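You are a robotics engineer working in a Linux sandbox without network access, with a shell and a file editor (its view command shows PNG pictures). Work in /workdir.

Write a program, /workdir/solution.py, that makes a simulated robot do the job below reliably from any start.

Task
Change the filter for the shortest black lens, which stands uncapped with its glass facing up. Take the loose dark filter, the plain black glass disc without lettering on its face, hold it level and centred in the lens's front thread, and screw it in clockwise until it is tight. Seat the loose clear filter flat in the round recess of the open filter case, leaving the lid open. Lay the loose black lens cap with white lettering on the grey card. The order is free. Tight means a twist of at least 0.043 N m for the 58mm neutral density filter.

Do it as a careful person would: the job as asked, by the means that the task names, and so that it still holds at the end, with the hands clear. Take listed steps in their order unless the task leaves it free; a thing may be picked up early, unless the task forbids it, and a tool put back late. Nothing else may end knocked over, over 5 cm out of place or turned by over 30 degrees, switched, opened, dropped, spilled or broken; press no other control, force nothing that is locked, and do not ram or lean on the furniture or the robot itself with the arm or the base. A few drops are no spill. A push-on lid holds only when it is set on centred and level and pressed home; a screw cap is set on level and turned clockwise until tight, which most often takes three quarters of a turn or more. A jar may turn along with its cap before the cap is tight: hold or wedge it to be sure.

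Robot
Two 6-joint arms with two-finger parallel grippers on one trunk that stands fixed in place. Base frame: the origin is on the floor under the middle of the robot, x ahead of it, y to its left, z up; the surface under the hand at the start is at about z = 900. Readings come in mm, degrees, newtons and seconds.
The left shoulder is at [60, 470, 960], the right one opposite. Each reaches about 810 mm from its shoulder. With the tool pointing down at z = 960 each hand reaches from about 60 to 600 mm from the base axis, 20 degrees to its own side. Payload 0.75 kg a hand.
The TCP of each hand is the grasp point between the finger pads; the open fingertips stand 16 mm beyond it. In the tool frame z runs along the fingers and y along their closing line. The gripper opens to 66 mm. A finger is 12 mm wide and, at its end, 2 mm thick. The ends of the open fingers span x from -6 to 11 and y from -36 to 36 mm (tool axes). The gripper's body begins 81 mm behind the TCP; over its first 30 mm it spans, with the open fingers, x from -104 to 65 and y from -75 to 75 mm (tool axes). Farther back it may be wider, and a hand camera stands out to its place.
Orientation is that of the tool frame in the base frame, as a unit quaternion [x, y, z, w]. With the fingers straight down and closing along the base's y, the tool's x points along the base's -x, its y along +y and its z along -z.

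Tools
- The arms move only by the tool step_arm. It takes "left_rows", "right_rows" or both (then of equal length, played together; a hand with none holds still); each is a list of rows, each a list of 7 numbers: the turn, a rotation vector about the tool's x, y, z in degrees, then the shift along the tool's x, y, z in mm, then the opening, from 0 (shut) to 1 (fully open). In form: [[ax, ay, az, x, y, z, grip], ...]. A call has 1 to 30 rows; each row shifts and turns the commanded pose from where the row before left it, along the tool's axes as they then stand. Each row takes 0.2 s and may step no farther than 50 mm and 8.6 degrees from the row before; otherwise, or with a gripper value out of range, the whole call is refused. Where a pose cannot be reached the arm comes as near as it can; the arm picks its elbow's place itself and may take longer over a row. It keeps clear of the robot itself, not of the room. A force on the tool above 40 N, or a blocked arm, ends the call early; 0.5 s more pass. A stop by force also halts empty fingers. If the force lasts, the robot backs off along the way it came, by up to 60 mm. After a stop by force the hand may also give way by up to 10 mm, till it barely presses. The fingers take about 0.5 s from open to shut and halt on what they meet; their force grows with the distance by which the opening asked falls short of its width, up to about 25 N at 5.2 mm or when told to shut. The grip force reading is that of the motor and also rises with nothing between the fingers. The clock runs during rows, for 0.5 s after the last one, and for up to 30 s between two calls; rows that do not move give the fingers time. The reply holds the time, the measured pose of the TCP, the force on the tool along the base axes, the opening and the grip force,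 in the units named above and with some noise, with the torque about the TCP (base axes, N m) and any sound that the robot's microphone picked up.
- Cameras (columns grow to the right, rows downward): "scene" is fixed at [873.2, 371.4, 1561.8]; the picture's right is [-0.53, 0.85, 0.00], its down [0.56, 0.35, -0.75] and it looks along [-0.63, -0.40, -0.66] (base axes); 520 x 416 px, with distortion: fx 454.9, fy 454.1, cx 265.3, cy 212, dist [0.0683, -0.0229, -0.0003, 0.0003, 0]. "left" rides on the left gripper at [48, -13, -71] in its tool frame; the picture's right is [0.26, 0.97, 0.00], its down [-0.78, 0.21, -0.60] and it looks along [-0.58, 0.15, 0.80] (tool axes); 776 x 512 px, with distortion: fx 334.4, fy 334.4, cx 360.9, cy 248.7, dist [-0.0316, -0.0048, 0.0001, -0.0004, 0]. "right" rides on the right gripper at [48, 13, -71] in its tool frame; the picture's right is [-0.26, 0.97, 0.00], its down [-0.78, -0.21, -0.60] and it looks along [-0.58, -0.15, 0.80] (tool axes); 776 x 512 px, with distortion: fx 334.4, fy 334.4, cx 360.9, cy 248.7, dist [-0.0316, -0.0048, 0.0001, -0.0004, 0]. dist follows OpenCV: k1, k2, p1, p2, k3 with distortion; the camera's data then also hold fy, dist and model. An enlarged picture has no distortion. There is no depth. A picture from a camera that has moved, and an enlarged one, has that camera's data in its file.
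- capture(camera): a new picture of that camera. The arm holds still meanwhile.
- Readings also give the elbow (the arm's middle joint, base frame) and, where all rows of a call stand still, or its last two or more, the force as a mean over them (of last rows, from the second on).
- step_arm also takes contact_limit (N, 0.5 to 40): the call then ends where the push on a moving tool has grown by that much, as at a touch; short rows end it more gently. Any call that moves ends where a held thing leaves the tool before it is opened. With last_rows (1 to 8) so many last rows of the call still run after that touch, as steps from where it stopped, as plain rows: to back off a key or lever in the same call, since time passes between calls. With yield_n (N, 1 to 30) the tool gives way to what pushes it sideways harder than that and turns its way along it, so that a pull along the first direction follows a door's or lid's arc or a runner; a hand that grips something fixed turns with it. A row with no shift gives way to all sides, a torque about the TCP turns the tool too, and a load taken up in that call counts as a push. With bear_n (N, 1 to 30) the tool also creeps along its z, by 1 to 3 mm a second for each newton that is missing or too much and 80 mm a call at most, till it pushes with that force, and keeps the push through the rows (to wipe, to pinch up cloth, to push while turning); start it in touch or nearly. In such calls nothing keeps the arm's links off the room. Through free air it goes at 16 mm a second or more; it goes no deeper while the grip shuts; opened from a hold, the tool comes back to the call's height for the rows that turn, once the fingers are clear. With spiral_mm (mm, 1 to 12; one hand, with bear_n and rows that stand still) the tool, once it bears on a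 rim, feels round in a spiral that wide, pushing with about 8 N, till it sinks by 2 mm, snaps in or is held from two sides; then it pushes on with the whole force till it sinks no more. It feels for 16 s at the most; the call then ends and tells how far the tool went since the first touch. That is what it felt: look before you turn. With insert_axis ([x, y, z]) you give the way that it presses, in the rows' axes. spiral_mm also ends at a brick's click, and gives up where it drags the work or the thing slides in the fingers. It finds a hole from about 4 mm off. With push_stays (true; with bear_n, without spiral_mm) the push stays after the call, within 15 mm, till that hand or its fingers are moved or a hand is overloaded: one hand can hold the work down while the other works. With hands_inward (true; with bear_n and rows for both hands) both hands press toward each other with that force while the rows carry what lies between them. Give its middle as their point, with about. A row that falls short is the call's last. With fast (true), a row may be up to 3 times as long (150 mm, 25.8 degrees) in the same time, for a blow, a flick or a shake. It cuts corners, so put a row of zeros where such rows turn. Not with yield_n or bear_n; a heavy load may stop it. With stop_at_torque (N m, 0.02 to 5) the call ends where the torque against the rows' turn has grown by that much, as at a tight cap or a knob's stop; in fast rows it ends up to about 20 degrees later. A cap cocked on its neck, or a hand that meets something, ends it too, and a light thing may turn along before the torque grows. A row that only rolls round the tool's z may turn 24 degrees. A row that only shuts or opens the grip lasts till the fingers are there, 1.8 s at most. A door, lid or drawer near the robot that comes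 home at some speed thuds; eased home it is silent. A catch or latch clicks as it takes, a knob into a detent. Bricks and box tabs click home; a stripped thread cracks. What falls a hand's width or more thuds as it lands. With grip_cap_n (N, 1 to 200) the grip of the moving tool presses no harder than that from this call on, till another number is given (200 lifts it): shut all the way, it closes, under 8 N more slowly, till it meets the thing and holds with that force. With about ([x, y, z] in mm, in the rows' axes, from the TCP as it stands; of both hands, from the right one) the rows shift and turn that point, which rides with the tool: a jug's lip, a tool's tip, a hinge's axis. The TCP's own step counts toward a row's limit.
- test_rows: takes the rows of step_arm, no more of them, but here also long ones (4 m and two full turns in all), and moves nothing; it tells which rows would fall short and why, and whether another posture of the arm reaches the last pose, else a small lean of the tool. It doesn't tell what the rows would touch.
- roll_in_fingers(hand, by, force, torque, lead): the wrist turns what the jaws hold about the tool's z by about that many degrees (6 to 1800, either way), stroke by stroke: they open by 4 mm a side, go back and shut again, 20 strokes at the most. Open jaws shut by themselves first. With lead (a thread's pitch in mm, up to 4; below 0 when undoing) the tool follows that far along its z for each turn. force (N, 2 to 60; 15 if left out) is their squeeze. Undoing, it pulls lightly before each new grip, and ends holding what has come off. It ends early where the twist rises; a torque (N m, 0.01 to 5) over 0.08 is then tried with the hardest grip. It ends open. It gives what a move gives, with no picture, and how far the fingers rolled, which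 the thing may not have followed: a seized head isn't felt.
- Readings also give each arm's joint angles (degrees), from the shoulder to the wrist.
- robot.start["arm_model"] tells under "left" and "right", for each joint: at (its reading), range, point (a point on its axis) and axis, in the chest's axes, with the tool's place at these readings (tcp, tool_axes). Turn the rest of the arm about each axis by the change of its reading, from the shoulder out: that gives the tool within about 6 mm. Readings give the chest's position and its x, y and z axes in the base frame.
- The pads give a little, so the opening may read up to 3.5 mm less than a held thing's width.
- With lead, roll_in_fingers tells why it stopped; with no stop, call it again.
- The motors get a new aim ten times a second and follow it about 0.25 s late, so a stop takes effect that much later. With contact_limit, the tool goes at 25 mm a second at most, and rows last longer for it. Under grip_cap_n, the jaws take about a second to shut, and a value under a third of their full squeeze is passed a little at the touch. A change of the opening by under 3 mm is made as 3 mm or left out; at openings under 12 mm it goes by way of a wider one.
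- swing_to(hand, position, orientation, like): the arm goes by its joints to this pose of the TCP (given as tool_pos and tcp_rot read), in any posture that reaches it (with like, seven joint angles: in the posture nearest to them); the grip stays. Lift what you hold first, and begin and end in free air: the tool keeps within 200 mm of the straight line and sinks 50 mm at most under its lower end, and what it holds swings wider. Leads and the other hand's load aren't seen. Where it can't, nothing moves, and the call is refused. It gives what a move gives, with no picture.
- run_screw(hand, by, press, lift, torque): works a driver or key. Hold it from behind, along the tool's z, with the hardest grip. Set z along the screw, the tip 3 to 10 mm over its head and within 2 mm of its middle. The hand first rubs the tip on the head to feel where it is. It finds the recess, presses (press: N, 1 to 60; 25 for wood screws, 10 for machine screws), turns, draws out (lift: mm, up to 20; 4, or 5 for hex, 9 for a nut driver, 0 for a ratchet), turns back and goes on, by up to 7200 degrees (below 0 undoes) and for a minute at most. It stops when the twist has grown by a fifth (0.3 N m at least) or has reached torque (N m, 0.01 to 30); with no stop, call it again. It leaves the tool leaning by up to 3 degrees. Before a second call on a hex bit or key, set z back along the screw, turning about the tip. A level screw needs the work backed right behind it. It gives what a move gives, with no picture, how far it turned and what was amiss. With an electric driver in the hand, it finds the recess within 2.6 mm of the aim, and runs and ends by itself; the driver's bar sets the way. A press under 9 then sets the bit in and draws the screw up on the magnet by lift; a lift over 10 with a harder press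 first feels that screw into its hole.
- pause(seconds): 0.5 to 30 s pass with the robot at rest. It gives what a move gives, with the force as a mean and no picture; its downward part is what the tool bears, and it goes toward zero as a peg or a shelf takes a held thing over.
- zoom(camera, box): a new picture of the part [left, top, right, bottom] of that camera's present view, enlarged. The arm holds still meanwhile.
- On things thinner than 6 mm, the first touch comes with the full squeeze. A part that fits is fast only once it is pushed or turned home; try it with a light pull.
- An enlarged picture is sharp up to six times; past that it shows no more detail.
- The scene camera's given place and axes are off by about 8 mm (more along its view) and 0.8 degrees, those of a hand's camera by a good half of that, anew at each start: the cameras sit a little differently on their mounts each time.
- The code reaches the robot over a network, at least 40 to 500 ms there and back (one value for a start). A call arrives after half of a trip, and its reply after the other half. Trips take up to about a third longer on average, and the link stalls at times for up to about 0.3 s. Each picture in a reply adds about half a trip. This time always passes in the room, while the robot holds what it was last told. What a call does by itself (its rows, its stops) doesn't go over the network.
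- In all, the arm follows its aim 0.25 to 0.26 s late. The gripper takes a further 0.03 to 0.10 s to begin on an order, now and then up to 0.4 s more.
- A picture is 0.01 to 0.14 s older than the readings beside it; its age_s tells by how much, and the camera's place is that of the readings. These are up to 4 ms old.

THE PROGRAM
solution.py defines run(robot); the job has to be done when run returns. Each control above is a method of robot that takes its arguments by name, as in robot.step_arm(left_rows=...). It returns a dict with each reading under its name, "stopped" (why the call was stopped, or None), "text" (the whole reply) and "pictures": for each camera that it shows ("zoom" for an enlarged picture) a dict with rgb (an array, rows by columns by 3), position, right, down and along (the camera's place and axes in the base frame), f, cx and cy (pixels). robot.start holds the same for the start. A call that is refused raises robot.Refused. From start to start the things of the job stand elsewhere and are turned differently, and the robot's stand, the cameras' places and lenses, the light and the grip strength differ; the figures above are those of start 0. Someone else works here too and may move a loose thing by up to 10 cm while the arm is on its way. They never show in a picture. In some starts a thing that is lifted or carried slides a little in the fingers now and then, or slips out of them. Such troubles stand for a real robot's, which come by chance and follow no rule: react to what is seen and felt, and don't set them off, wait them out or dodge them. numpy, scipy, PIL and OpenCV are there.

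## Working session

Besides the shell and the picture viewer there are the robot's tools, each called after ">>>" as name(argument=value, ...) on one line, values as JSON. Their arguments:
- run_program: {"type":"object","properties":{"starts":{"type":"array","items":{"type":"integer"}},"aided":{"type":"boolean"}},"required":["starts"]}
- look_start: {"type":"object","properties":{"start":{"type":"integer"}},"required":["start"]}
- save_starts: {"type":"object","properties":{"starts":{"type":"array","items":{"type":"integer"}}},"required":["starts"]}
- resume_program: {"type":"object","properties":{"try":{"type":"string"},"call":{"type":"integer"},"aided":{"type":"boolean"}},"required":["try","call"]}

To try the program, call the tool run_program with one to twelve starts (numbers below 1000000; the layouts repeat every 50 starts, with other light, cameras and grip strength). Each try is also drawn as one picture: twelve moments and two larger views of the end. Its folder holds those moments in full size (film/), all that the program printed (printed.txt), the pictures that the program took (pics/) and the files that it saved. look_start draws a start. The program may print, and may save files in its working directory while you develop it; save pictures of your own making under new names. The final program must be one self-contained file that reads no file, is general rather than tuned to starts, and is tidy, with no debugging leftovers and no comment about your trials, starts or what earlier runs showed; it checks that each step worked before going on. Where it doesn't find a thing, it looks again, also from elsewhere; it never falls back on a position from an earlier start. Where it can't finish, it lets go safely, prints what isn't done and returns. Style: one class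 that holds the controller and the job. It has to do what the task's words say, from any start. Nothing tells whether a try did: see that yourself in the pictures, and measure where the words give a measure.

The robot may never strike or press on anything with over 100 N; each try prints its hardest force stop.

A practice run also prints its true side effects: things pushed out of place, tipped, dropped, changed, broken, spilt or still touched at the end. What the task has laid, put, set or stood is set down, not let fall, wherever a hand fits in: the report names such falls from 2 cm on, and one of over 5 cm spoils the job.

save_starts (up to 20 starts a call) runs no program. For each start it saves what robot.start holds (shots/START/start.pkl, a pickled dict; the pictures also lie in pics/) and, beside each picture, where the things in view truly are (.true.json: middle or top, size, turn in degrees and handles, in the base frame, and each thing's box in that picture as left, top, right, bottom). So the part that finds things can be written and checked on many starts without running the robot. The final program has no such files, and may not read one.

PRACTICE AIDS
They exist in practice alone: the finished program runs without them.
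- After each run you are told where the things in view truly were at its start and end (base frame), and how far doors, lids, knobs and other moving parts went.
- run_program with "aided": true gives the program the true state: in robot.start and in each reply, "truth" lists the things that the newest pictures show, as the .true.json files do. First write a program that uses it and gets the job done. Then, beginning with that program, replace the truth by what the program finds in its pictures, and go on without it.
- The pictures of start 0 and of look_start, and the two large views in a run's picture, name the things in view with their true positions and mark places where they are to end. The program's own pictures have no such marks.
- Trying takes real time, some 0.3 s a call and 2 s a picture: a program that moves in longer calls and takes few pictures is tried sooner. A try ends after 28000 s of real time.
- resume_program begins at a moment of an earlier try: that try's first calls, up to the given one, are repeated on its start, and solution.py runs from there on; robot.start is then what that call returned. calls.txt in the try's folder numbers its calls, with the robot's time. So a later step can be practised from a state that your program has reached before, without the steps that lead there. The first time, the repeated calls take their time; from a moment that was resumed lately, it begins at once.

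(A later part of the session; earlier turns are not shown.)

```bash
cd /workdir && sed -n 1,420p dev/p3.py
```

```text
class Setback(Exception):
    """A step didn't go as it should."""


class FilterChange:
    """Moves the arms and does the job."""

    def __init__(self, robot):
        self.robot, self.readings, self.places = robot, {}, {}
        self.arms = [new_arm(name, robot.start) for name in SIDE]
        self.note(robot.start)

    # ------------------------------------------------------------------------------------- moving

    def note(self, reply):
        self.readings.update(reply)
        for arm in self.arms:
            arm.q = refine(arm, np.array(self.readings[arm.name + "_joint angles"])[JOINTS],
                           self.readings[arm.name + "_tool_pos"],
                           Rotation.from_quat(self.readings[arm.name + "_tcp_rot"]).as_matrix())
        return reply

    def anchor(self, arm):
        """Give an arm an absolute command where it stands, so that its command is known."""
        arm.aim = arm.q + arm.lag.mean(0)
        position, axes, _ = forward(arm, arm.aim)
        self.note(self.robot.swing_to(hand=arm.name, position=position.tolist(),
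                                      orientation=Rotation.from_matrix(axes).as_quat().tolist(),
                                      like=self.readings[arm.name + "_joint angles"]))

    def play(self, arm, rows, **options):
        """Run rows of six numbers with the arm's present opening; tells why they stopped, if they did."""
        rows = [[*map(float, row), arm.grip] for row in rows]
        for first in range(0, len(rows), 30):
            reply = self.note(self.robot.step_arm(**{arm.name + "_rows": rows[first:first + 30]}, **options))
            if reply["stopped"]:
                arm.aim = arm.q + arm.lag.mean(0)
                return reply["stopped"]
        return None

    def move(self, arm, position, axes, pace=25.0, touch=False):
        """Go straight to a true pose, with the command leading each joint by what its friction takes."""
        goal = joints_for(arm, position, axes)
        if goal is None:
            raise Setback("a place is out of reach")
        start, facing = tool_pose(arm, arm.q)
        bend = np.arccos(min(facing[:, 2] @ axes[:, 2], 1))
        swing = np.degrees(np.cross(facing[:, 2], axes[:, 2])) / np.sinc(bend / np.pi)
        roll = turned((turn(swing) @ facing).T @ axes)[2]
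        roll += 360 * round((arm.spin * (goal[5] - arm.q[5]) - roll) / 360)
        count = int(1.5 * max(np.linalg.norm(position - start) / pace, np.hypot(np.degrees(bend), roll) / 8)) + 1
        shares = 0.5 - 0.5 * np.cos(np.linspace(0, np.pi, count + 1))
        path = [arm.q]
        for share in shares[1:-1]:
            q = joints_for(arm, start + share * (position - start),
                           turn(share * swing) @ facing @ turn([0, 0, share * roll]), path[-1])
            path.append(arm.q + share * (goal - arm.q) if q is None else q)
        path = np.array(path + [goal])
        rates = np.diff(path, axis=0) / np.diff(shares)[:, None]
        ways = (np.sign(rates) * (np.abs(rates) > STILL))[[0, *range(count)]]
        rows = []
        for aim in path + arm.lag.mean(0) + ways * np.ptp(arm.lag, axis=0) / 2:
            rows += rows_between(forward(arm, arm.aim), forward(arm, aim))
            arm.aim = aim
        arm.parked = False
        stopped = self.play(arm, rows + [np.zeros(6)])
        if stopped:
            raise Setback(stopped)
        if np.abs(goal - arm.q).max() > 3:
            self.anchor(arm)
            raise Setback("the arm didn't follow")
        if touch:
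            return
        if np.linalg.norm(position - start) < 30 and tool_pose(arm, arm.q)[0][2] - position[2] > 3.5:
            raise Setback("something is under the fingers")
        surprise = (arm.aim - arm.q - arm.lag.mean(0)) * np.abs(ways[-1]) - ways[-1] * np.ptp(arm.lag, axis=0) / 2
        if np.abs(goal - path[0])[1:3].max() > 4:
            arm.lag += 0.7 * surprise
        else:
            arm.lag += surprise * np.where(ways[-1] == [[-1], [1]], 0.5, 0.2)
        arm.lag.sort(0)

    def reach(self, arm, tip, axes, within=5.0, pace=25.0):
        """Bring the fingertips to a point, and correct till they are there."""
        position, axes = leaning(arm, tip, axes)
        for attempt in range(24):
            self.move(arm, position, axes, pace)
            now, facing = tips(arm)
            off = max(np.linalg.norm((now - tip)[:2]), abs(now[2] - tip[2]), 0.7 * np.linalg.norm(turned(facing @ axes.T)))
            if off < within * max(1, attempt / 10):
                return
        raise Setback("the hand doesn't come to its place")

    def rise(self, arm, height=CRUISE):
        tip, axes = tips(arm)
        if tip[2] < TABLE + height - 8:
            self.reach(arm, on_table(tip, height), axes, pace=15.0)

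    def park(self, arm):
        if not arm.parked:
            self.rise(arm)
            self.reach(arm, on_table((250, 470 * SIDE[arm.name]), 210), attitude(0), within=15.0)
            arm.parked = True

    def travel(self, arm, spot, axes, height=CRUISE):
        """Go over a spot, high above all things and with the other arm out of the way."""
        self.park(self.arms[arm is self.arms[0]])
        self.rise(arm)
        self.reach(arm, on_table(spot, height), axes)

    def bear(self, arm, push=0.0, rows=1, **options):
        """Rest the command in the middle of the joints' friction, or push down by so much of it."""
        aim = arm.q + arm.lag.mean(0) + push * np.array([0, 1.25, 0.45, 0, 0, 0])
        steps, arm.aim = rows_between(forward(arm, arm.aim), forward(arm, aim)), aim
        stopped = self.play(arm, steps + [np.zeros(6)] * rows, **options)
        if stopped:
            raise Setback(stopped)

    def roll(self, arm, by, rows, **options):
        """Turn the hand clockwise about its own axis; tells why it stopped, if it did."""
        arm.aim = arm.aim + np.eye(6)[5] * by * arm.spin
        return self.play(arm, [[0, 0, by / rows, 0, 0, 0]] * rows, **options)

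    def holds(self, arm):
        """Whether the shut fingers stand a disc's width apart."""
        return arm.grip == 0 and 56.5 < self.readings[arm.name + "_finger_gap"] < 63.5

    def shut(self, arm):
        arm.grip = 0.0
        self.bear(arm, rows=7, grip_cap_n=SQUEEZE)
        if not self.holds(arm):
            raise Setback("the fingers didn't close on the disc")

    def release(self, arm):
        arm.grip, arm.held = 1.0, None
        self.bear(arm, rows=4)

    # ------------------------------------------------------------------------------------ looking

    def remember(self, found, eye, axes):
        """Note where things are; nothing is taken to have jumped farther than someone would move it."""
        for name, fit in found.items():
            spot = on_plane(eye, axes, fit.centre)
            if name not in self.places or np.linalg.norm(spot - self.places[name].spot) < 140:
                side = axes @ fit.axes[:, 0]
                self.places[name] = SimpleNamespace(spot=spot, yaw=np.degrees(np.arctan2(side[1], side[0])))

    def shoot(self, arm, box=None):
        """A picture from a hand; the place that comes with it brings the arm's readings up to date."""
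        if box is None:
            pic = picture(self.robot.capture(camera=arm.name)["pictures"][arm.name])
        else:
            pic = picture(self.robot.zoom(camera=arm.name, box=box)["pictures"]["zoom"])
        axes = pic.axes @ arm.gaze.T
        arm.q = refine(arm, arm.q, pic.eye - axes @ arm.eye, axes)
        return pic

    def close_up(self, arm, centre, size):
        """An enlarged picture of what lies within size mm of a point in the camera's frame."""
        whole = arm.camera.size
        half = min(size * arm.camera.f[0] / centre[2] / whole[1], 0.49) * whole
        middle = np.clip(pixels(arm.camera, centre), half, whole - half)
        return self.shoot(arm, np.append(middle - half, middle + half).astype(int).tolist())

    def look(self, arm):
        pic = self.shoot(arm)
        hide_fingers(pic, *camera_mount(arm))
        eye, axes = camera_pose(arm, arm.q)
        found = detect(pic, eye, axes, 450, 1 if arm.calibrated else 4)
        self.remember(found, eye, axes)
        return found

    def look_out(self, arm, lookout):
        x, y, yaw = lookout
        self.travel(arm, (x, y * SIDE[arm.name]), attitude(yaw * SIDE[arm.name]), 190)
        self.look(arm)

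    def look_at_scene(self, raw, names):
        pic = picture(raw)
        found = detect(pic, pic.eye, pic.axes, 1500, 1)
        self.remember({name: found[name] for name in names if name in found}, pic.eye, pic.axes)

    def spot_of(self, name):
        """Where a thing was last seen; if that isn't known, both hands and the scene camera search."""
        for arm in sorted(self.arms, key=lambda arm: arm.parked):
            for lookout in LOOKOUTS:
                if name not in self.places:
                    self.look_out(arm, lookout)
        if name not in self.places:
            for arm in self.arms:
                self.park(arm)
            self.look_at_scene(self.robot.capture(camera="scene")["pictures"]["scene"], [name])
        if name not in self.places:
            raise Setback(f"the {name} isn't to be found")
        return self.places[name].spot

    def nearest_arm(self, name):
        spot = self.spot_of(name)
        return min(self.arms, key=lambda arm: distance(arm, spot))

    def locate(self, arm, name):
        """Look at a thing from above, if need be from two more sides, and tell where it is now."""
        spot = self.spot_of(name)
        for swing, short, height in ((0, 0, CRUISE), (25, 70, 160), (-70, 40, 140)):
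            yaw = bearing(arm, spot) + swing
            self.travel(arm, spot - (short + RIMS[name].radius) * heading(yaw), attitude(yaw), height)
            if name in self.look(arm):
                return self.places[name].spot
        del self.places[name]
        raise Setback(f"the {name} is no longer where it was")

    def measure(self, arm, shape, spot, frame, slack, least, pic=None, **doubts):
        """Fit a shape that is thought to stand at a spot; least is the share of its outline that has to show."""
        if pic is None:
            eye, axes = camera_pose(arm, arm.q)
            pic = self.close_up(arm, (spot + UP * shape.height - eye) @ axes, shape.radius + slack + 6)
        eye, axes = camera_pose(arm, arm.q)
        fit = fit_outline(pic, shape, (spot - eye) @ axes, axes.T @ frame, slack, **doubts)
        if fit is None or fit.share < least:
            raise Setback("a thing isn't where it was expected")
        fit.pic, fit.up = pic, axes @ fit.axes[:, 2]
        fit.spot = eye + axes @ fit.centre + shape.height * (fit.up - frame[:, 2])
        return fit

    def survey(self, arm):
        """Calibrate an arm on its own fingertips and on two things that it sees from several sides."""
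        marks, seen = [], []
        for lookout in LOOKOUTS:
            self.look_out(arm, lookout)
            marks = [name for name in ("dark", "clear", "case", "cap")
                     if name in self.places and distance(arm, self.places[name].spot) < 610]
            if len(marks) > 1:
                break
        for mark, swing, lean, short, height in VIEWS * 2 * bool(marks):
            if len(seen) >= len(VIEWS) and arm.fingers:
                break
            name = marks[mark % len(marks)]
            spot = self.places[name].spot
            yaw = bearing(arm, spot) + swing
            self.travel(arm, spot - short * heading(yaw), attitude(yaw, lean), height)
            if not arm.fingers:
                eye, gaze = camera_mount(arm)
                arm.fingers = fit_fingers(self.close_up(arm, ([3, 0, 8] - eye) @ gaze, 38), eye, gaze, 12)
            rough = self.look(arm).get(name)
            if rough:
                pic = self.close_up(arm, rough.centre, RIMS[name].radius + 12)
                fit = fit_outline(pic, RIMS[name], rough.centre, rough.axes, 2.5)
                if fit and fit.share > 0.65:
                    seen.append(SimpleNamespace(name=name, q=arm.q, fit=fit))
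        if len(seen) < 4 or not arm.fingers:
            raise Setback(f"the {arm.name} hand saw too little to calibrate itself")
        calibrate(arm, seen)
        self.look(arm)

    # ----------------------------------------------------------------------------------- planning

    def room(self, points, ignored):
        """How far points are from each thing that is in the way; the case's lid may lie on either side."""
        things = {name: (place.spot, *BULK[name]) for name, place in self.places.items() if name not in ignored}
        for side in (-1, 1) if "case" in things else ():
            things["lid", side] = (things["case"][0] + 78 * side * heading(self.places["case"].yaw), 50, 11)
        return {name: np.maximum(np.linalg.norm((points - spot)[:, :2], axis=1) - radius, points[:, 2] - TABLE - height).min()
                for name, (spot, radius, height) in things.items()}

    def way_in(self, arm, name, spot, lean, target=None):
        """The attitude with this lean that leaves most room to hold a disc at a spot; None if there is none."""
        options = []
        for swing in range(-150, 151, 15):
            axes = attitude(bearing(arm, spot) + swing, lean)
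            position = gripping(name, spot, axes) - TIP * axes[:, 2]
            room = self.room(position + HAND @ axes.T, (name, target, "card"))
            if room.get("lens", 99) > 6:
                options.append((sum(max(25 - gap, 0) ** 2 for gap in room.values()) + 0.1 * abs(swing), position, axes))
        for _, position, axes in sorted(options, key=lambda option: option[0]):
            if joints_for(arm, position + 8 * UP, axes) is not None:
                return axes
        return None

    def ways(self, name, spot, target=None):
        """The arms and leans with which a disc can be held at a spot, the most upright first."""
        return ((arm, lean) for lean in LEANS for arm in sorted(self.arms, key=lambda arm: distance(arm, spot))
                if self.way_in(arm, name, spot, lean, target) is not None)

    def bare_spot(self, name, *takers):
        """The roomiest spot on the table at which all these arms, each with its lean, can hold a disc."""
        spots = [on_table((x, y)) for x in range(290, 471, 20) for y in range(-240, 241, 20)]
        rooms = [min(self.room(spot[None], (name,)).values(), default=99) for spot in spots]
        for i in np.argsort([-min(room, 75) + 0.02 * abs(spot[1]) for spot, room in zip(spots, rooms)]):
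            if rooms[i] > 36 and all(self.way_in(arm, name, spots[i], lean) is not None for arm, lean in takers):
                return spots[i]
        raise Setback(f"there is no free place for the {name}")

    # ----------------------------------------------------------------------------------- handling

    def grasp(self, arm, name, spot, axes, lean):
        """Close the fingers on a disc that has just been measured."""
        self.reach(arm, gripping(name, spot, axes), axes, within=0.6, pace=5.0)
        self.shut(arm)
        tip, axes = tips(arm)
        arm.held = SimpleNamespace(name=name, lean=lean, foot=(spot - tip) @ axes, frame=axes.T)

    def pick(self, arm, name, lean):
        spot = self.locate(arm, name)
        axes = self.way_in(arm, name, spot, lean)
        if axes is None:
            raise Setback(f"the {name} is out of this hand's reach")
        self.travel(arm, spot, axes)
        self.reach(arm, gripping(name, spot, axes) + UP * (HOVER + 4), axes, within=2.0, pace=15.0)
        fit = self.measure(arm, RIMS[name] if lean < 10 else BODIES["dark"], spot, np.eye(3), 5, 0.6, tilt=1.0)
        if face_of(fit.pic, fit) not in (name, None):
            del self.places[name]
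            raise Setback(f"this is not the {name}")
        self.grasp(arm, name, fit.spot, axes, lean)
        del self.places[name]
        self.rise(arm)

    def fetch(self, name, arm, lean):
        """See that an arm can take a disc with this lean; if it can't, the disc is first laid nearer."""
        spot = self.locate(self.nearest_arm(name), name)
        if self.way_in(arm, name, spot, lean) is None:
            giver = next(self.ways(name, spot), None)
            if giver is None:
                raise Setback(f"the {name} is out of reach")
            between = self.bare_spot(name, giver, (arm, lean))
            self.pick(giver[0], name, giver[1])
            self.set_down(giver[0], between)

    def check_hold(self, arm):
        """Measure how a disc sits in the fingers."""
        tip, axes = tips(arm)
        held = arm.held
        if not self.holds(arm):
            raise Setback(f"the {held.name} has slipped out")
        fit = self.measure(arm, RIMS[held.name], tip + axes @ held.foot, axes @ held.frame, 4, 0.6)
        tip, axes = tips(arm)
        held.foot = (fit.spot - tip) @ axes
        if np.linalg.norm(np.cross(fit.up @ axes, held.frame[:, 2])) > np.radians(2.5) or held.foot[2] > BITE + 1.8:
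            raise Setback(f"the {held.name} has shifted in the fingers")

    def carry(self, arm, spot, axes, within, pace=5.0):
        """Bring the foot of the held disc to a spot."""
        self.reach(arm, spot - axes @ arm.held.foot, axes, within, pace)

    def touch_down(self, arm, depth):
        tip, axes = tips(arm)
        self.move(arm, *leaning(arm, tip - UP * depth, axes), pace=2.0, touch=True)

    def set_down(self, arm, spot):
        """Lay the held disc on the table or the card."""
        name = arm.held.name
        axes = self.way_in(arm, name, spot, arm.held.lean)
        if axes is None:
            raise Setback(f"there is no way to lay the {name} down")
        self.travel(arm, spot, axes)
        self.carry(arm, spot + UP * 12, axes, 2.0, pace=15.0)
        self.carry(arm, spot + UP * 5, axes, 1.5)
        self.touch_down(arm, 7.0)
        self.release(arm)
        self.places[name] = SimpleNamespace(spot=on_table(spot), yaw=0.0)
        self.rise(arm)

    def recover(self):
        """After a setback, lay down what a hand holds, and go up with open fingers."""
        for arm in self.arms:
            if arm.held and self.holds(arm):
                self.rise(arm)
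                self.set_down(arm, self.bare_spot(arm.held.name, (arm, arm.held.lean)))
            elif arm.grip < 1:
                self.release(arm)
            self.rise(arm)

    # ---------------------------------------------------------------------------------------- job

    def calibrate_arms(self):
        for arm in self.arms:
            if not arm.calibrated:
                self.survey(arm)

    def lay_cap(self):
        """Lay the cap on the card."""
        card = self.locate(self.nearest_arm("card"), "card") + UP * RIMS["card"].height
        arm, lean = next(self.ways("cap", card), (None, None))
        if arm is None:
            raise Setback("the card is out of reach")
        self.fetch("cap", arm, lean)
        self.pick(arm, "cap", lean)
        self.set_down(arm, card)
        self.locate(arm, "card")
        card = self.places["card"]
        offset = (self.locate(arm, "cap") - card.spot) @ turn([0, 0, card.yaw])
        if (np.abs(offset[:2]) > RIMS["card"].half - 32).any():
            raise Setback("the cap doesn't lie wholly on the card")

    def seat_clear(self):
        """Seat the clear filter in the case."""
        spot = self.locate(self.nearest_arm("case"), "case")
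        frame, floor = turn([0, 0, self.places["case"].yaw]), UP * RIMS["case"].height
        arm, lean = next(self.ways("clear", spot + floor, "case"), (None, None))
        if arm is None:
            raise Setback("the case is out of reach")
        self.fetch("clear", arm, lean)
        self.pick(arm, "clear", lean)
        axes = self.way_in(arm, "clear", spot + floor, lean, "case")
        self.check_hold(arm)
        self.travel(arm, spot, axes)
        self.carry(arm, spot + UP * 14, axes, 1.0, pace=15.0)
        case = self.measure(arm, RIMS["case"], spot, frame, 5, 0.45, tilt=0.5, rise=1.0)
        for _ in range(4):
            self.carry(arm, case.spot + floor + UP * 5, axes, 0.8)
            self.carry(arm, case.spot + floor + UP * 1.8, axes, 0.4)
            self.release(arm)
            self.reach(arm, on_table(case.spot, 60), axes, pace=10.0)
            case = self.measure(arm, RIMS["case"], case.spot, frame, 5, 0.55, tilt=0.5)
            disc = self.measure(arm, APERTURE, case.spot + floor, np.eye(3), 4, 0.4, case.pic, tilt=0.02, rise=0.02)
            if np.linalg.norm((disc.spot - case.spot)[:2]) < 0.9:
                return
            self.reach(arm, disc.spot + UP * HOVER, axes, within=2.0)
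            self.grasp(arm, "clear", disc.spot + UP, axes, lean)
```

```bash
cd /workdir && sed -n 421,900p dev/p3.py
```

```text
        raise Setback("the clear filter doesn't sink into the recess")

    def screw_in_dark(self):
        """Screw the dark filter into the lens."""
        arm = self.nearest_arm("lens")
        self.fetch("dark", arm, 0)
        spot = self.locate(arm, "lens")
        top = UP * RIMS["lens"].height
        ahead = joints_for(arm, *leaning(arm, spot + top, attitude(bearing(arm, spot))))
        axes = attitude(bearing(arm, spot) + 165 + arm.spin * ahead[5])
        self.travel(arm, spot, axes)
        self.reach(arm, spot + top + UP * HOVER, axes, within=1.5, pace=10.0)
        lens = self.measure(arm, RIMS["lens"], spot, np.eye(3), 3, 0.7, tilt=1.0, rise=1.0)
        mouth = lens.spot + top
        self.pick(arm, "dark", 0)
        self.travel(arm, mouth - 70 * axes[:, 0], axes)
        self.check_hold(arm)
        self.travel(arm, mouth, axes)
        self.carry(arm, mouth + UP * (HOVER - BITE), axes, 1.5)
        self.carry(arm, mouth + UP * 2, axes, 0.45)
        self.touch_down(arm, 2.5)
        turned_by = 0.0
        for _ in range(8):
            self.bear(arm, push=1.3, rows=2)
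            start = arm.q[5]
            stopped = self.roll(arm, 328 if turned_by < THREAD - 340 else 150, 30, stop_at_torque=TWIST)
            turned_by += arm.spin * (arm.q[5] - start)
            self.release(arm)
            if stopped and turned_by > THREAD - 60:
                self.rise(arm)
                return
            back = arm.spin * (start - arm.q[5])
            self.roll(arm, back, int(abs(back) / 20) + 1)
            self.reach(arm, on_table(tips(arm)[0] * 0.5 + mouth * 0.5, mouth[2] - TABLE + 2.8), axes, within=0.6, pace=3.0)
            self.shut(arm)
        raise Setback("the dark filter doesn't get tight")

    def run(self):
        for arm in self.arms:
            self.anchor(arm)
        self.look_at_scene(self.robot.start["pictures"]["scene"], ("lens", "case", "card"))
        for step in (self.calibrate_arms, self.lay_cap, self.seat_clear, self.screw_in_dark):
            for _ in range(6):
                try:
                    self.recover()
                    step()
                    break
                except (Setback, self.robot.Refused) as setback:
                    print(f"{step.__name__}: {setback}")
            else:
                print(f"Not done: {step.__name__}")
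        self.recover()
        for arm in self.arms:
            self.park(arm)


def run(robot):
    FilterChange(robot).run()
```

```bash
cd /workdir && cat runs/021_start0/printed.txt | head -30; cut -c1-210 runs/021_start0/trace.txt
```

```text
lay_cap: a thing isn't where it was expected
lay_cap: something is under the fingers
lay_cap: something is under the fingers
lay_cap: something is under the fingers
lay_cap: the arm didn't follow
screw_in_dark: a thing isn't where it was expected
screw_in_dark: a thing isn't where it was expected
screw_in_dark: the dark has shifted in the fingers
screw_in_dark: the fingers didn't close on the disc
screw_in_dark: something is under the fingers
screw_in_dark: the dark isn't to be found
Not done: screw_in_dark
  5 t  10  look left [1] -> case 
  7 t  14  look left [1] ->  
 11 t  21  look left [1] -> clear,case 
 14 t  23  look left [1] -> clear,case,card 
 17 t  30  look left [1] -> clear 
 21 t  41  look left [1] -> clear 
 24 t  47  look left [1] -> clear,case,card 
 27 t  50  look left [1] -> clear,case,card 
 30 t  54  look left [1] -> case,card 
 33 t  61  look left [1] -> case 
 35 t  61  look left [1] -> case 
 35 t  61 survey left [33] ->  [-0.  -0.   0.8 -1.6  3.  -1.1  0.3 -0.3  0.   0.   0.   0.7  0.9  0.8 -5.3  0.2  0.6  0. ]
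 38 t  72  look right [1] -> dark,cap,lens 
 41 t  76  look right [1] -> dark 
 44 t  83  look right [1] -> dark,cap,lens,card 
 48 t  94  look right [1] -> dark,cap 
 51 t 100  look right [1] -> dark 
 54 t 104  look right [1] -> dark 
 57 t 107  look right [1] -> dark,cap 
 60 t 114  look right [1] -> cap 
 62 t 114  look right [1] -> cap 
 62 t 114 survey right [27] ->  [-0.  -0.3  0.6  4.  -1.9 -0.4  0.3  0.3 -0.   0.  -0.   2.4  1.2  0.9 -6.2 -0.   0.3 -0.1]
 64 t 119   look right [1] -> dark,card 
 64 t 119  locate right card [2] -> [524.4 -57.7 900. ] 
 66 t 123   look right [1] -> cap,clear,lens 
 66 t 123  locate right cap [2] -> [ 279.8 -160.2  900. ] 
 68 t 124    look right [1] -> cap,clear,lens 
 68 t 124   locate right cap [2] -> [ 279.9 -160.5  900. ] 
 72 t 130   measure right shape [ 279.9 -160.5  900. ] [1] -> !! a thing isn't where it was expected 
 72 t 130  pick right cap 16 [6] -> !! a thing isn't where it was expected 
 72 t 130 lay_cap [10] -> !! a thing isn't where it was expected 
 75 t 137   look right [1] -> card 
 75 t 137  locate right card [2] -> [525.5 -56.4 900. ] 
 77 t 141   look right [1] -> cap,clear,lens 
 77 t 141  locate right cap [2] -> [ 318.2 -227.9  900. ] 
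 79 t 143    look right [1] -> dark,cap,lens,card 
 79 t 143   locate right cap [2] -> [ 318.  -228.2  900. ] 
 83 t 149   measure right shape [ 318.  -228.2  900. ] [1] -> fit [ 318.35 -227.79  899.14] up [-0.62 -0.31] sh 0.65 cap[321, -237]/-161/0/900
 86 t 155    shut right [1] ->  tip [ 321.6 -224.3  904.1] tilt [11.7 10.8] q5 1 gap 58.8 Fz 0.6 Mz 0.01
 86 t 155   grasp right cap [ 318.3 -227.8  899.1] [3] ->  tip [ 321.6 -224.3  904.1] tilt [11.7 10.8] q5 1 gap 58.8 Fz 0.6 Mz 0.01
 87 t 158  pick right cap 16 [10] ->  
 90 t 167   carry right [525.5 -56.4 914. ]  [1] ->  tip [529.  -51.6 919.9] tilt [11.9 10.8] q5 0 gap 58.8 Fz 5.7 Mz 0.05
 91 t 168   carry right [525.5 -56.4 907. ]  [1] ->  tip [529.  -52.7 913.1] tilt [12.  10.5] q5 1 gap 58.8 Fz 4.8 Mz -0.01
 92 t 171   touch_down right 7 [1] ->  tip [529.5 -52.2 906.5] tilt [12.1 10.7] q5 1 gap 58.8 Fz 10.1 Mz -0.05
 93 t 172   release right [1] ->  tip [528.7 -52.  906.2] tilt [11.8 10.7] q5 1 gap 66.0 Fz -0.5 Mz -0.02
 95 t 177  set_down right [525.5 -56.4 902. ] [8] -> !! something is under the fingers 
 95 t 177 lay_cap [22] -> !! something is under the fingers 
 97 t 179   look right [1] -> cap,card 
 97 t 179  locate right card [2] -> [525.3 -56.6 900. ] 
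100 t 182   look right [1] -> cap,card 
100 t 182  locate right cap [3] -> [527.2 -53.9 900. ] 
102 t 184    look right [1] -> cap,card 
102 t 184   locate right cap [2] -> [527.6 -53.5 900. ] 
105 t 188   measure right shape [527.6 -53.5 900. ] [1] -> fit [525.52 -54.25 902.71] up [-0.48  0.09] sh 0.67 cap[530, -69]/-163/0/902 card[530, -71]/84/0/900
112 t 199    shut right [1] ->  tip [528.2 -51.1 908.4] tilt [11.7 10.5] q5 1 gap 58.8 Fz -2.5 Mz 0.04
112 t 199   grasp right cap [525.5 -54.2 902.7] [7] ->  tip [528.2 -51.1 908.4] tilt [11.7 10.5] q5 1 gap 58.8 Fz -2.5 Mz 0.04
114 t 204  pick right cap 16 [14] ->  
117 t 209   carry right [525.3 -56.6 914. ]  [2] ->  tip [527.2 -53.4 919.6] tilt [11.7 10.3] q5 1 gap 58.8 Fz -1.5 Mz -0.02
121 t 214   carry right [525.3 -56.6 907. ]  [4] -> !! something is under the fingers tip [529.3 -52.5 917.1] tilt [12.1 10.8] q5 0 gap 58.8 Fz -5.6 Mz 0.05
121 t 214  set_down right [525.3 -56.6 902. ] [7] -> !! something is under the fingers 
121 t 214 lay_cap [26] -> !! something is under the fingers 
123 t 219 bare_spot cap (namespace(name='right', at=array([ 59.68,  10.15,  59.6 ,   [0] -> [290.   0. 900.] 
126 t 227  carry right [290.   0. 912.]  [1] ->  tip [293.9   2.8 919.2] tilt [13.   8.9] q5 37 gap 58.8 Fz 5.6 Mz -0.13
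127 t 229  carry right [290.   0. 905.]  [1] ->  tip [293.3   2.8 911.8] tilt [13.1  8.6] q5 38 gap 58.8 Fz 6.4 Mz -0.11
128 t 231  touch_down right 7 [1] ->  tip [293.2   2.7 905. ] tilt [13.1  8.5] q5 38 gap 58.8 Fz 6.1 Mz -0.08
129 t 233  release right [1] ->  tip [293.3   2.2 904.1] tilt [13.1  8.3] q5 38 gap 66.0 Fz -3.8 Mz 0.13
130 t 236 set_down right [290.   0. 900.] [7] ->  
132 t 240   look right [1] -> card 
132 t 240  locate right card [2] -> [526.1 -55.9 900. ] 
137 t 255   look left [1] -> cap,clear,lens 
137 t 255  locate left cap [5] -> [284.6  -5.  900. ] 
141 t 270    look right [1] -> cap,clear 
141 t 270   locate right cap [4] -> [288.6   0.9 900. ] 
145 t 277   measure right shape [288.6   0.9 900. ] [1] -> fit [288.61   1.28 899.9 ] up [-1.17  0.67] sh 0.73 cap[296, -8]/-171/0/900
150 t 285    shut right [1] ->  tip [291.6   4.9 904.4] tilt [10.4 12. ] q5 20 gap 58.8 Fz -3.6 Mz 0.06
150 t 285   grasp right cap [288.6   1.3 899.9] [5] ->  tip [291.6   4.9 904.4] tilt [10.4 12. ] q5 20 gap 58.8 Fz -3.6 Mz 0.06
151 t 288  pick right cap 16 [14] ->  
153 t 293  set_down right [526.1 -55.9 902. ] [2] -> !! the arm didn't follow 
153 t 293 lay_cap [23] -> !! the arm didn't follow 
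153 t 293 bare_spot cap (namespace(name='right', at=array([ 59.68,  10.15,  59.6 ,   [0] -> [290.   0. 900.] 
155 t 300  carry right [290.   0. 912.]  [1] ->  tip [293.2   4.  915.9] tilt [10.4 12. ] q5 20 gap 58.8 Fz 5.7 Mz -0.07
156 t 301  carry right [290.   0. 905.]  [1] ->  tip [293.5   4.3 909.2] tilt [10.5 11.9] q5 20 gap 58.8 Fz 6.5 Mz -0.11
157 t 304  touch_down right 7 [1] ->  tip [294.2   4.9 904. ] tilt [10.6 12. ] q5 20 gap 58.8 Fz 8.9 Mz -0.13
158 t 305  release right [1] ->  tip [293.8   5.1 903.8] tilt [10.6 12. ] q5 19 gap 66.0 Fz -4.1 Mz 0.05
159 t 308 set_down right [290.   0. 900.] [6] ->  
161 t 312   look right [1] -> card 
161 t 312  locate right card [2] -> [526.5 -56.  900. ] 
164 t 325   look left [1] -> cap,clear,lens 
164 t 325  locate left cap [3] -> [285.4  -3.2 900. ] 
168 t 340    look right [1] -> cap,clear 
168 t 340   locate right cap [4] -> [290.1   2.2 900. ] 
172 t 347   measure right shape [290.1   2.2 900. ] [1] -> fit [289.7    2.58 900.05] up [-1.12  0.68] sh 0.72 cap[297, -7]/-171/0/900
180 t 359    shut right [1] ->  tip [292.2   5.6 905.3] tilt [10.4 11.8] q5 20 gap 58.8 Fz 0.4 Mz -0.07
180 t 359   grasp right cap [289.7   2.6 900. ] [8] ->  tip [292.2   5.6 905.3] tilt [10.4 11.8] q5 20 gap 58.8 Fz 0.4 Mz -0.07
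181 t 362  pick right cap 16 [17] ->  
184 t 370   carry right [526.5 -56.  914. ]  [2] ->  tip [529.3 -53.9 920. ] tilt [11.6 10.4] q5 1 gap 58.8 Fz -1.5 Mz -0.06
186 t 373   carry right [526.5 -56.  907. ]  [2] ->  tip [529.6 -54.2 910.9] tilt [11.7 10.2] q5 1 gap 58.8 Fz -1.1 Mz 0.02
187 t 375   touch_down right 7 [1] ->  tip [530.4 -53.5 907.4] tilt [12.1 10.6] q5 1 gap 58.8 Fz 9.2 Mz -0.08
188 t 376   release right [1] ->  tip [530.5 -53.2 907.6] tilt [12.1 10.7] q5 1 gap 66.0 Fz 0.5 Mz -0.04
190 t 381  set_down right [526.5 -56.  902. ] [9] ->  
192 t 383   look right [1] -> cap,card 
192 t 383  locate right card [2] -> [526.  -55.9 900. ] 
195 t 386   look right [1] -> cap,card 
195 t 386  locate right cap [3] -> [527.8 -55.1 900. ] 
195 t 386 lay_cap [36] ->  
199 t 398   look left [1] -> clear,case 
199 t 398  locate left case [4] -> [497.5 251.8 900. ] 
201 t 402   look left [1] -> clear,cap,case,card 
201 t 402  locate left clear [2] -> [392.5 124.9 900. ] 
203 t 404    look left [1] -> clear,cap,case,card 
203 t 404   locate left clear [2] -> [393.1 125.  900. ] 
206 t 411   measure left clear [393.1 125.  900. ] [1] -> fit [392.57 124.8  900.15] up [-0.07 -0.03] sh 1.00 clear[405, 121]/66/0/900
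215 t 424    shut left [1] ->  tip [390.6 121.8 904. ] tilt [0.  0.1] q5 -74 gap 58.7 Fz 1.5 Mz -0.02
215 t 424   grasp left clear [392.6 124.8 900.1] [9] ->  tip [390.6 121.8 904. ] tilt [0.  0.1] q5 -74 gap 58.7 Fz 1.5 Mz -0.02
216 t 427  pick left clear 0 [15] ->  
217 t 427   measure left clear [ 392.3  125.7 1000.5] [1] -> fit [ 392.11  125.78 1000.7 ] up [ 0.17 -0.03] sh 0.91 clear[404, 122]/66/0/1001
217 t 427  check_hold left [1] ->  foot [6.31 0.03 3.72]
219 t 435  carry left [497.5 251.8 914. ]  [1] ->  tip [503.3 248.1 916.9] tilt [ 0.1 -0. ] q5 1 gap 58.7 Fz 4.2 Mz -0.03
220 t 435  measure left case [497.5 251.8 900. ] [1] -> fit [499.3  252.26 900.16] up [ 0.02 -0.05] sh 0.55 clear[510, 245]/160/0/913 case[511, 247]/-131/0/900
222 t 438  carry left [499.3 252.3 908.2]  [2] ->  tip [504.5 249.3 911.9] tilt [-0.1  0. ] q5 1 gap 58.7 Fz -3.4 Mz 0.03
231 t 448  carry left [499.3 252.3 905. ]  [9] ->  tip [505.1 249.7 908.9] tilt [0.1 0.2] q5 1 gap 58.7 Fz -0.5 Mz 0.05
232 t 450  release left [1] ->  tip [505.1 249.6 909.2] tilt [0.  0.1] q5 1 gap 66.0 Fz -1.7 Mz 0.0
234 t 453  measure left case [499.3 252.3 900.2] [1] -> fit [498.84 251.74 900.38] up [ 0.29 -0.09] sh 0.86 clear[511, 246]/160/0/903 case[511, 246]/-131/0/900
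234 t 453  measure left shape [498.8 251.7 903.4] [0] -> fit [499.03 251.58 903.38] up [-0.  0.] sh 0.95 clear[511, 246]/160/0/903 case[511, 246]/-131/0/900
234 t 453 seat_clear [39] ->  
239 t 466   look right [1] -> dark 
239 t 466  locate right dark [4] -> [ 447.5 -208.3  900. ] 
241 t 469   look right [1] -> cap,dark,lens,card 
241 t 469  locate right lens [2] -> [ 374.8 -110.1  900. ] 
246 t 481  measure right lens [ 374.8 -110.1  900. ] [1] -> fit [ 374.26 -110.61  900.19] up [-0.29 -0.55] sh 0.90 lens[380, -120]/-90/0/908
250 t 491    look right [1] -> dark 
250 t 491   locate right dark [4] -> [ 447.3 -208.4  900. ] 
253 t 498   measure right dark [ 447.3 -208.4  900. ] [1] -> fit [ 446.18 -207.75  900.11] up [-0.11 -0.08] sh 1.00 dark[450, -220]/-90/0/900
260 t 509    shut right [1] ->  tip [ 445.8 -208.   903.6] tilt [-0.1 -0.1] q5 -60 gap 58.7 Fz 1.6 Mz -0.07
260 t 509   grasp right dark [ 446.2 -207.7  900.1] [7] ->  tip [ 445.8 -208.   903.6] tilt [-0.1 -0.1] q5 -60 gap 58.7 Fz 1.6 Mz -0.07
261 t 512  pick right dark 0 [15] ->  
263 t 518   measure right dark [ 318.1 -151.3 1001. ] [1] -> !! a thing isn't where it was expected dark[322, -160]/29/1/1001
263 t 518  check_hold right [1] -> !! a thing isn't where it was expected foot [-0.24 -0.42  3.45]
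263 t 518 screw_in_dark [28] -> !! a thing isn't where it was expected 
263 t 518 bare_spot dark (namespace(name='right', at=array([ 59.68,  10.15,  59.6 ,   [0] -> [290.   0. 900.] 
265 t 527  carry right [290.   0. 912.]  [1] ->  tip [289.9  -0.  915.9] tilt [0.1 0.2] q5 -15 gap 58.7 Fz 6.1 Mz -0.01
266 t 529  carry right [290.   0. 905.]  [1] ->  tip [289.8   0.1 907.6] tilt [-0.1  0. ] q5 -14 gap 58.7 Fz 6.3 Mz -0.01
267 t 531  touch_down right 7 [1] ->  tip [290.2   1.  902.8] tilt [0.2 0.2] q5 -14 gap 58.7 Fz 12.1 Mz -0.04
268 t 532  release right [1] ->  tip [289.9   0.8 901.3] tilt [0.1 0.1] q5 -14 gap 66.0 Fz -0.7 Mz 0.04
269 t 536 set_down right [290.   0. 900.] [6] ->  
274 t 551   look left [1] -> dark,lens 
274 t 551  locate left dark [5] -> [284.5  -5.7 900. ] 
277 t 564   look right [1] -> cap,lens,card 
277 t 564  locate right lens [3] -> [ 375.1 -109.6  900. ] 
283 t 576  measure right lens [ 375.1 -109.6  900. ] [1] -> fit [ 374.02 -110.52  900.21] up [-0.31 -0.58] sh 0.90 lens[380, -120]/-90/0/908
287 t 586    look right [1] -> dark,lens 
287 t 586   locate right dark [4] -> [289.    0.4 900. ] 
291 t 592   measure right dark [289.    0.4 900. ] [1] -> fit [288.37   0.64 899.82] up [-0.33  0.19] sh 1.00 dark[296, -9]/-106/0/900
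298 t 602    shut right [1] ->  tip [288.3   1.1 903.6] tilt [0.  0.1] q5 1 gap 58.8 Fz 0.6 Mz 0.0
298 t 602   grasp right dark [288.4   0.6 899.8] [7] ->  tip [288.3   1.1 903.6] tilt [0.  0.1] q5 1 gap 58.8 Fz 0.6 Mz 0.0
299 t 606  pick right dark 0 [16] ->  
302 t 613   measure right dark [ 317.2 -151.6 1002.9] [1] -> !! a thing isn't where it was expected dark[320, -161]/43/1/1004
302 t 613  check_hold right [1] -> !! a thing isn't where it was expected foot [ 0.42 -0.29  3.82]
302 t 613 screw_in_dark [33] -> !! a thing isn't where it was expected 
302 t 613 bare_spot dark (namespace(name='right', at=array([ 59.68,  10.15,  59.6 ,   [0] -> [290.   0. 900.] 
304 t 622  carry right [290.   0. 912.]  [1] ->  tip [290.7  -0.7 917.6] tilt [0.1 0.2] q5 -14 gap 58.8 Fz 6.0 Mz 0.01
305 t 624  carry right [290.   0. 905.]  [1] ->  tip [289.3   0.4 908.5] tilt [-0.2 -0.1] q5 -14 gap 58.8 Fz 5.6 Mz -0.04
306 t 626  touch_down right 7 [1] ->  tip [289.4   1.2 903.1] tilt [-0.1  0.1] q5 -14 gap 58.8 Fz 11.2 Mz -0.06
307 t 628  release right [1] ->  tip [288.8   1.1 901.4] tilt [-0.2  0. ] q5 -14 gap 66.0 Fz 0.7 Mz 0.02
308 t 631 set_down right [290.   0. 900.] [6] ->  
312 t 646   look left [1] -> dark,lens 
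312 t 646  locate left dark [4] -> [283.9  -4.9 900. ] 
316 t 659   look right [1] -> cap,lens,card 
316 t 659  locate right lens [4] -> [ 374.8 -110.   900. ] 
320 t 670  measure right lens [ 374.8 -110.   900. ] [1] -> fit [ 374.3  -110.65  899.99] up [-0.36 -0.53] sh 0.92 lens[380, -120]/-90/0/908
324 t 679    look right [1] -> dark,lens 
324 t 679   locate right dark [4] -> [288.3   0.9 900. ] 
328 t 685   measure right dark [288.3   0.9 900. ] [1] -> fit [287.77   1.48 900.27] up [-0.4   0.12] sh 1.00 dark[295, -8]/-92/0/900
337 t 698    shut right [1] ->  tip [288.1   2.  903.1] tilt [0.1 0.1] q5 1 gap 58.8 Fz 1.4 Mz -0.03
337 t 698   grasp right dark [287.8   1.5 900.3] [9] ->  tip [288.1   2.  903.1] tilt [0.1 0.1] q5 1 gap 58.8 Fz 1.4 Mz -0.03
338 t 701  pick right dark 0 [18] ->  
341 t 709   measure right dark [ 317.7 -150.9 1004.6] [1] -> fit [ 316.17 -151.6  1004.63] up [-2.65 -1.39] sh 0.67 dark[321, -160]/58/1/1004
341 t 709  check_hold right [1] -> !! the dark has shifted in the fingers foot [1.44 0.1  2.57]
341 t 709 screw_in_dark [33] -> !! the dark has shifted in the fingers 
341 t 709 bare_spot dark (namespace(name='right', at=array([ 59.68,  10.15,  59.6 ,   [0] -> [290.   0. 900.] 
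344 t 720  carry right [290.   0. 912.]  [1] ->  tip [291.6   0.6 915.1] tilt [ 0.1 -0. ] q5 0 gap 58.8 Fz 5.7 Mz -0.06
345 t 721  carry right [290.   0. 905.]  [1] ->  tip [290.4   0.9 907.4] tilt [ 0.1 -0.1] q5 1 gap 58.8 Fz 6.6 Mz -0.01
346 t 723  touch_down right 7 [1] ->  tip [290.9   1.4 902.7] tilt [0.2 0.2] q5 1 gap 58.8 Fz 14.9 Mz -0.07
347 t 725  release right [1] ->  tip [290.4   1.  901.1] tilt [0.2 0.1] q5 1 gap 66.0 Fz -1.6 Mz 0.06
348 t 728 set_down right [290.   0. 900.] [7] ->  
352 t 742   look left [1] -> dark,lens 
352 t 742  locate left dark [4] -> [285.   -4.4 900. ] 
356 t 756   look right [1] -> cap,lens,card 
356 t 756  locate right lens [4] -> [ 374.8 -109.7  900. ] 
360 t 767  measure right lens [ 374.8 -109.7  900. ] [1] -> fit [ 374.32 -110.65  900.25] up [-0.33 -0.56] sh 0.92 lens[380, -120]/-90/0/908
364 t 776    look right [1] -> dark 
364 t 776   locate right dark [4] -> [289.7   1.5 900. ] 
367 t 781   measure right dark [289.7   1.5 900. ] [1] -> fit [289.05   1.7  900.32] up [-0.35  0.13] sh 1.00 dark[296, -8]/-93/0/900
372 t 789    shut right [1] ->  tip [289.    1.7 904.4] tilt [-0.  -0.1] q5 0 gap 58.8 Fz -3.5 Mz 0.02
372 t 789   grasp right dark [289.1   1.7 900.3] [5] ->  tip [289.    1.7 904.4] tilt [-0.  -0.1] q5 0 gap 58.8 Fz -3.5 Mz 0.02
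373 t 792  pick right dark 0 [13] ->  
376 t 800   measure right dark [ 316.8 -151.5 1004.1] [1] -> fit [ 314.91 -152.9  1004.81] up [-2.42 -1.2 ] sh 0.66 dark[320, -161]/57/0/1005
376 t 800  check_hold right [1] ->  foot [0.6  0.08 3.38]
378 t 804  carry right [ 374.3 -110.6  977.6]  [1] ->  tip [ 373.9 -110.9  982.4] tilt [-0.3 -0.1] q5 -165 gap 58.8 Fz 3.6 Mz 0.03
383 t 811  carry right [ 374.3 -110.6  965.2]  [5] ->  tip [ 373.9 -111.1  968.5] tilt [0.1 0. ] q5 -165 gap 58.8 Fz 6.0 Mz -0.02
384 t 813  touch_down right 2.5 [1] ->  tip [ 373.8 -110.6  966.8] tilt [0.2 0.1] q5 -165 gap 58.8 Fz 14.7 Mz -0.02
386 t 815  roll right 328 30 [1] -> stopped in row 2 (right hand): the torque grew by the amount asked; the commanded pose is now the measured one tip [ 373.7 -110.6  967. ] tilt [0.1 0.2] q5 -162 gap 58.8 Fz -
387 t 816  release right [1] ->  tip [ 373.6 -110.6  967.1] tilt [0.1 0.2] q5 -162 gap 66.0 Fz -3.5 Mz 0.0
388 t 817  roll right -2.63 1 [1] ->  tip [ 373.7 -110.6  967.2] tilt [0.1 0.2] q5 -165 gap 66.0 Fz -2.1 Mz 0.0
396 t 829  shut right [1] ->  tip [ 374.2 -110.4  965.8] tilt [0.1 0. ] q5 -165 gap 59.0 Fz 0.2 Mz -0.07
398 t 840  roll right 328 30 [1] ->  tip [ 374.  -110.7  964.8] tilt [ 0.1 -0.2] q5 162 gap 58.8 Fz 13.3 Mz -0.01
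399 t 842  release right [1] ->  tip [ 373.6 -110.7  962.8] tilt [-0.1 -0.3] q5 162 gap 66.0 Fz -4.0 Mz -0.04
400 t 846  roll right -327.4 17 [1] ->  tip [ 373.6 -110.3  963.2] tilt [-0.1 -0.2] q5 -165 gap 66.0 Fz -4.4 Mz 0.03
403 t 851  shut right [1] ->  tip [ 374.2 -110.   966.6] tilt [0.  0.1] q5 -166 gap 58.5 Fz -0.3 Mz -0.05
405 t 864  roll right 328 30 [1] ->  tip [ 374.1 -109.8  965.3] tilt [0.1 0. ] q5 161 gap 58.5 Fz 8.6 Mz 0.03
406 t 866  release right [1] ->  tip [ 373.9 -110.   963.8] tilt [-0.  -0.1] q5 161 gap 66.0 Fz 0.5 Mz -0.06
407 t 870  roll right -327.1 17 [1] ->  tip [ 374.7 -110.4  964.3] tilt [ 0.  -0.1] q5 -166 gap 66.0 Fz 1.3 Mz -0.03
409 t 874  shut right [1] -> !! the fingers didn't close on the disc tip [ 374.5 -110.5  966.4] tilt [0. 0.] q5 -166 gap 0.0 Fz -0.2 Mz -0.01
409 t 874 screw_in_dark [61] -> !! the fingers didn't close on the disc 
410 t 875 release right [1] ->  tip [ 374.5 -110.4  966.6] tilt [0.  0.1] q5 -166 gap 66.0 Fz -0.3 Mz -0.05
414 t 887  look right [1] ->  
416 t 890  look right [1] ->  
419 t 896  look right [1] -> cap,card 
421 t 901  look right [1] -> lens 
424 t 912  look right [1] ->  
427 t 922  look left [1] -> case 
430 t 927  look left [1] ->  
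432 t 932 screw_in_dark [21] -> !! something is under the fingers 
434 t 936  look left [1] -> case 
436 t 939  look left [1] ->  
439 t 945  look left [1] -> case 
441 t 950  look left [1] -> case 
445 t 962  look left [1] -> case 
449 t 973  look right [1] ->  
451 t 977  look right [1] ->  
453 t 982  look right [1] -> cap,card 
455 t 986  look right [1] -> lens 
458 t 997  look right [1] ->  
460 t1003 screw_in_dark [28] -> !! the dark isn't to be found 
```

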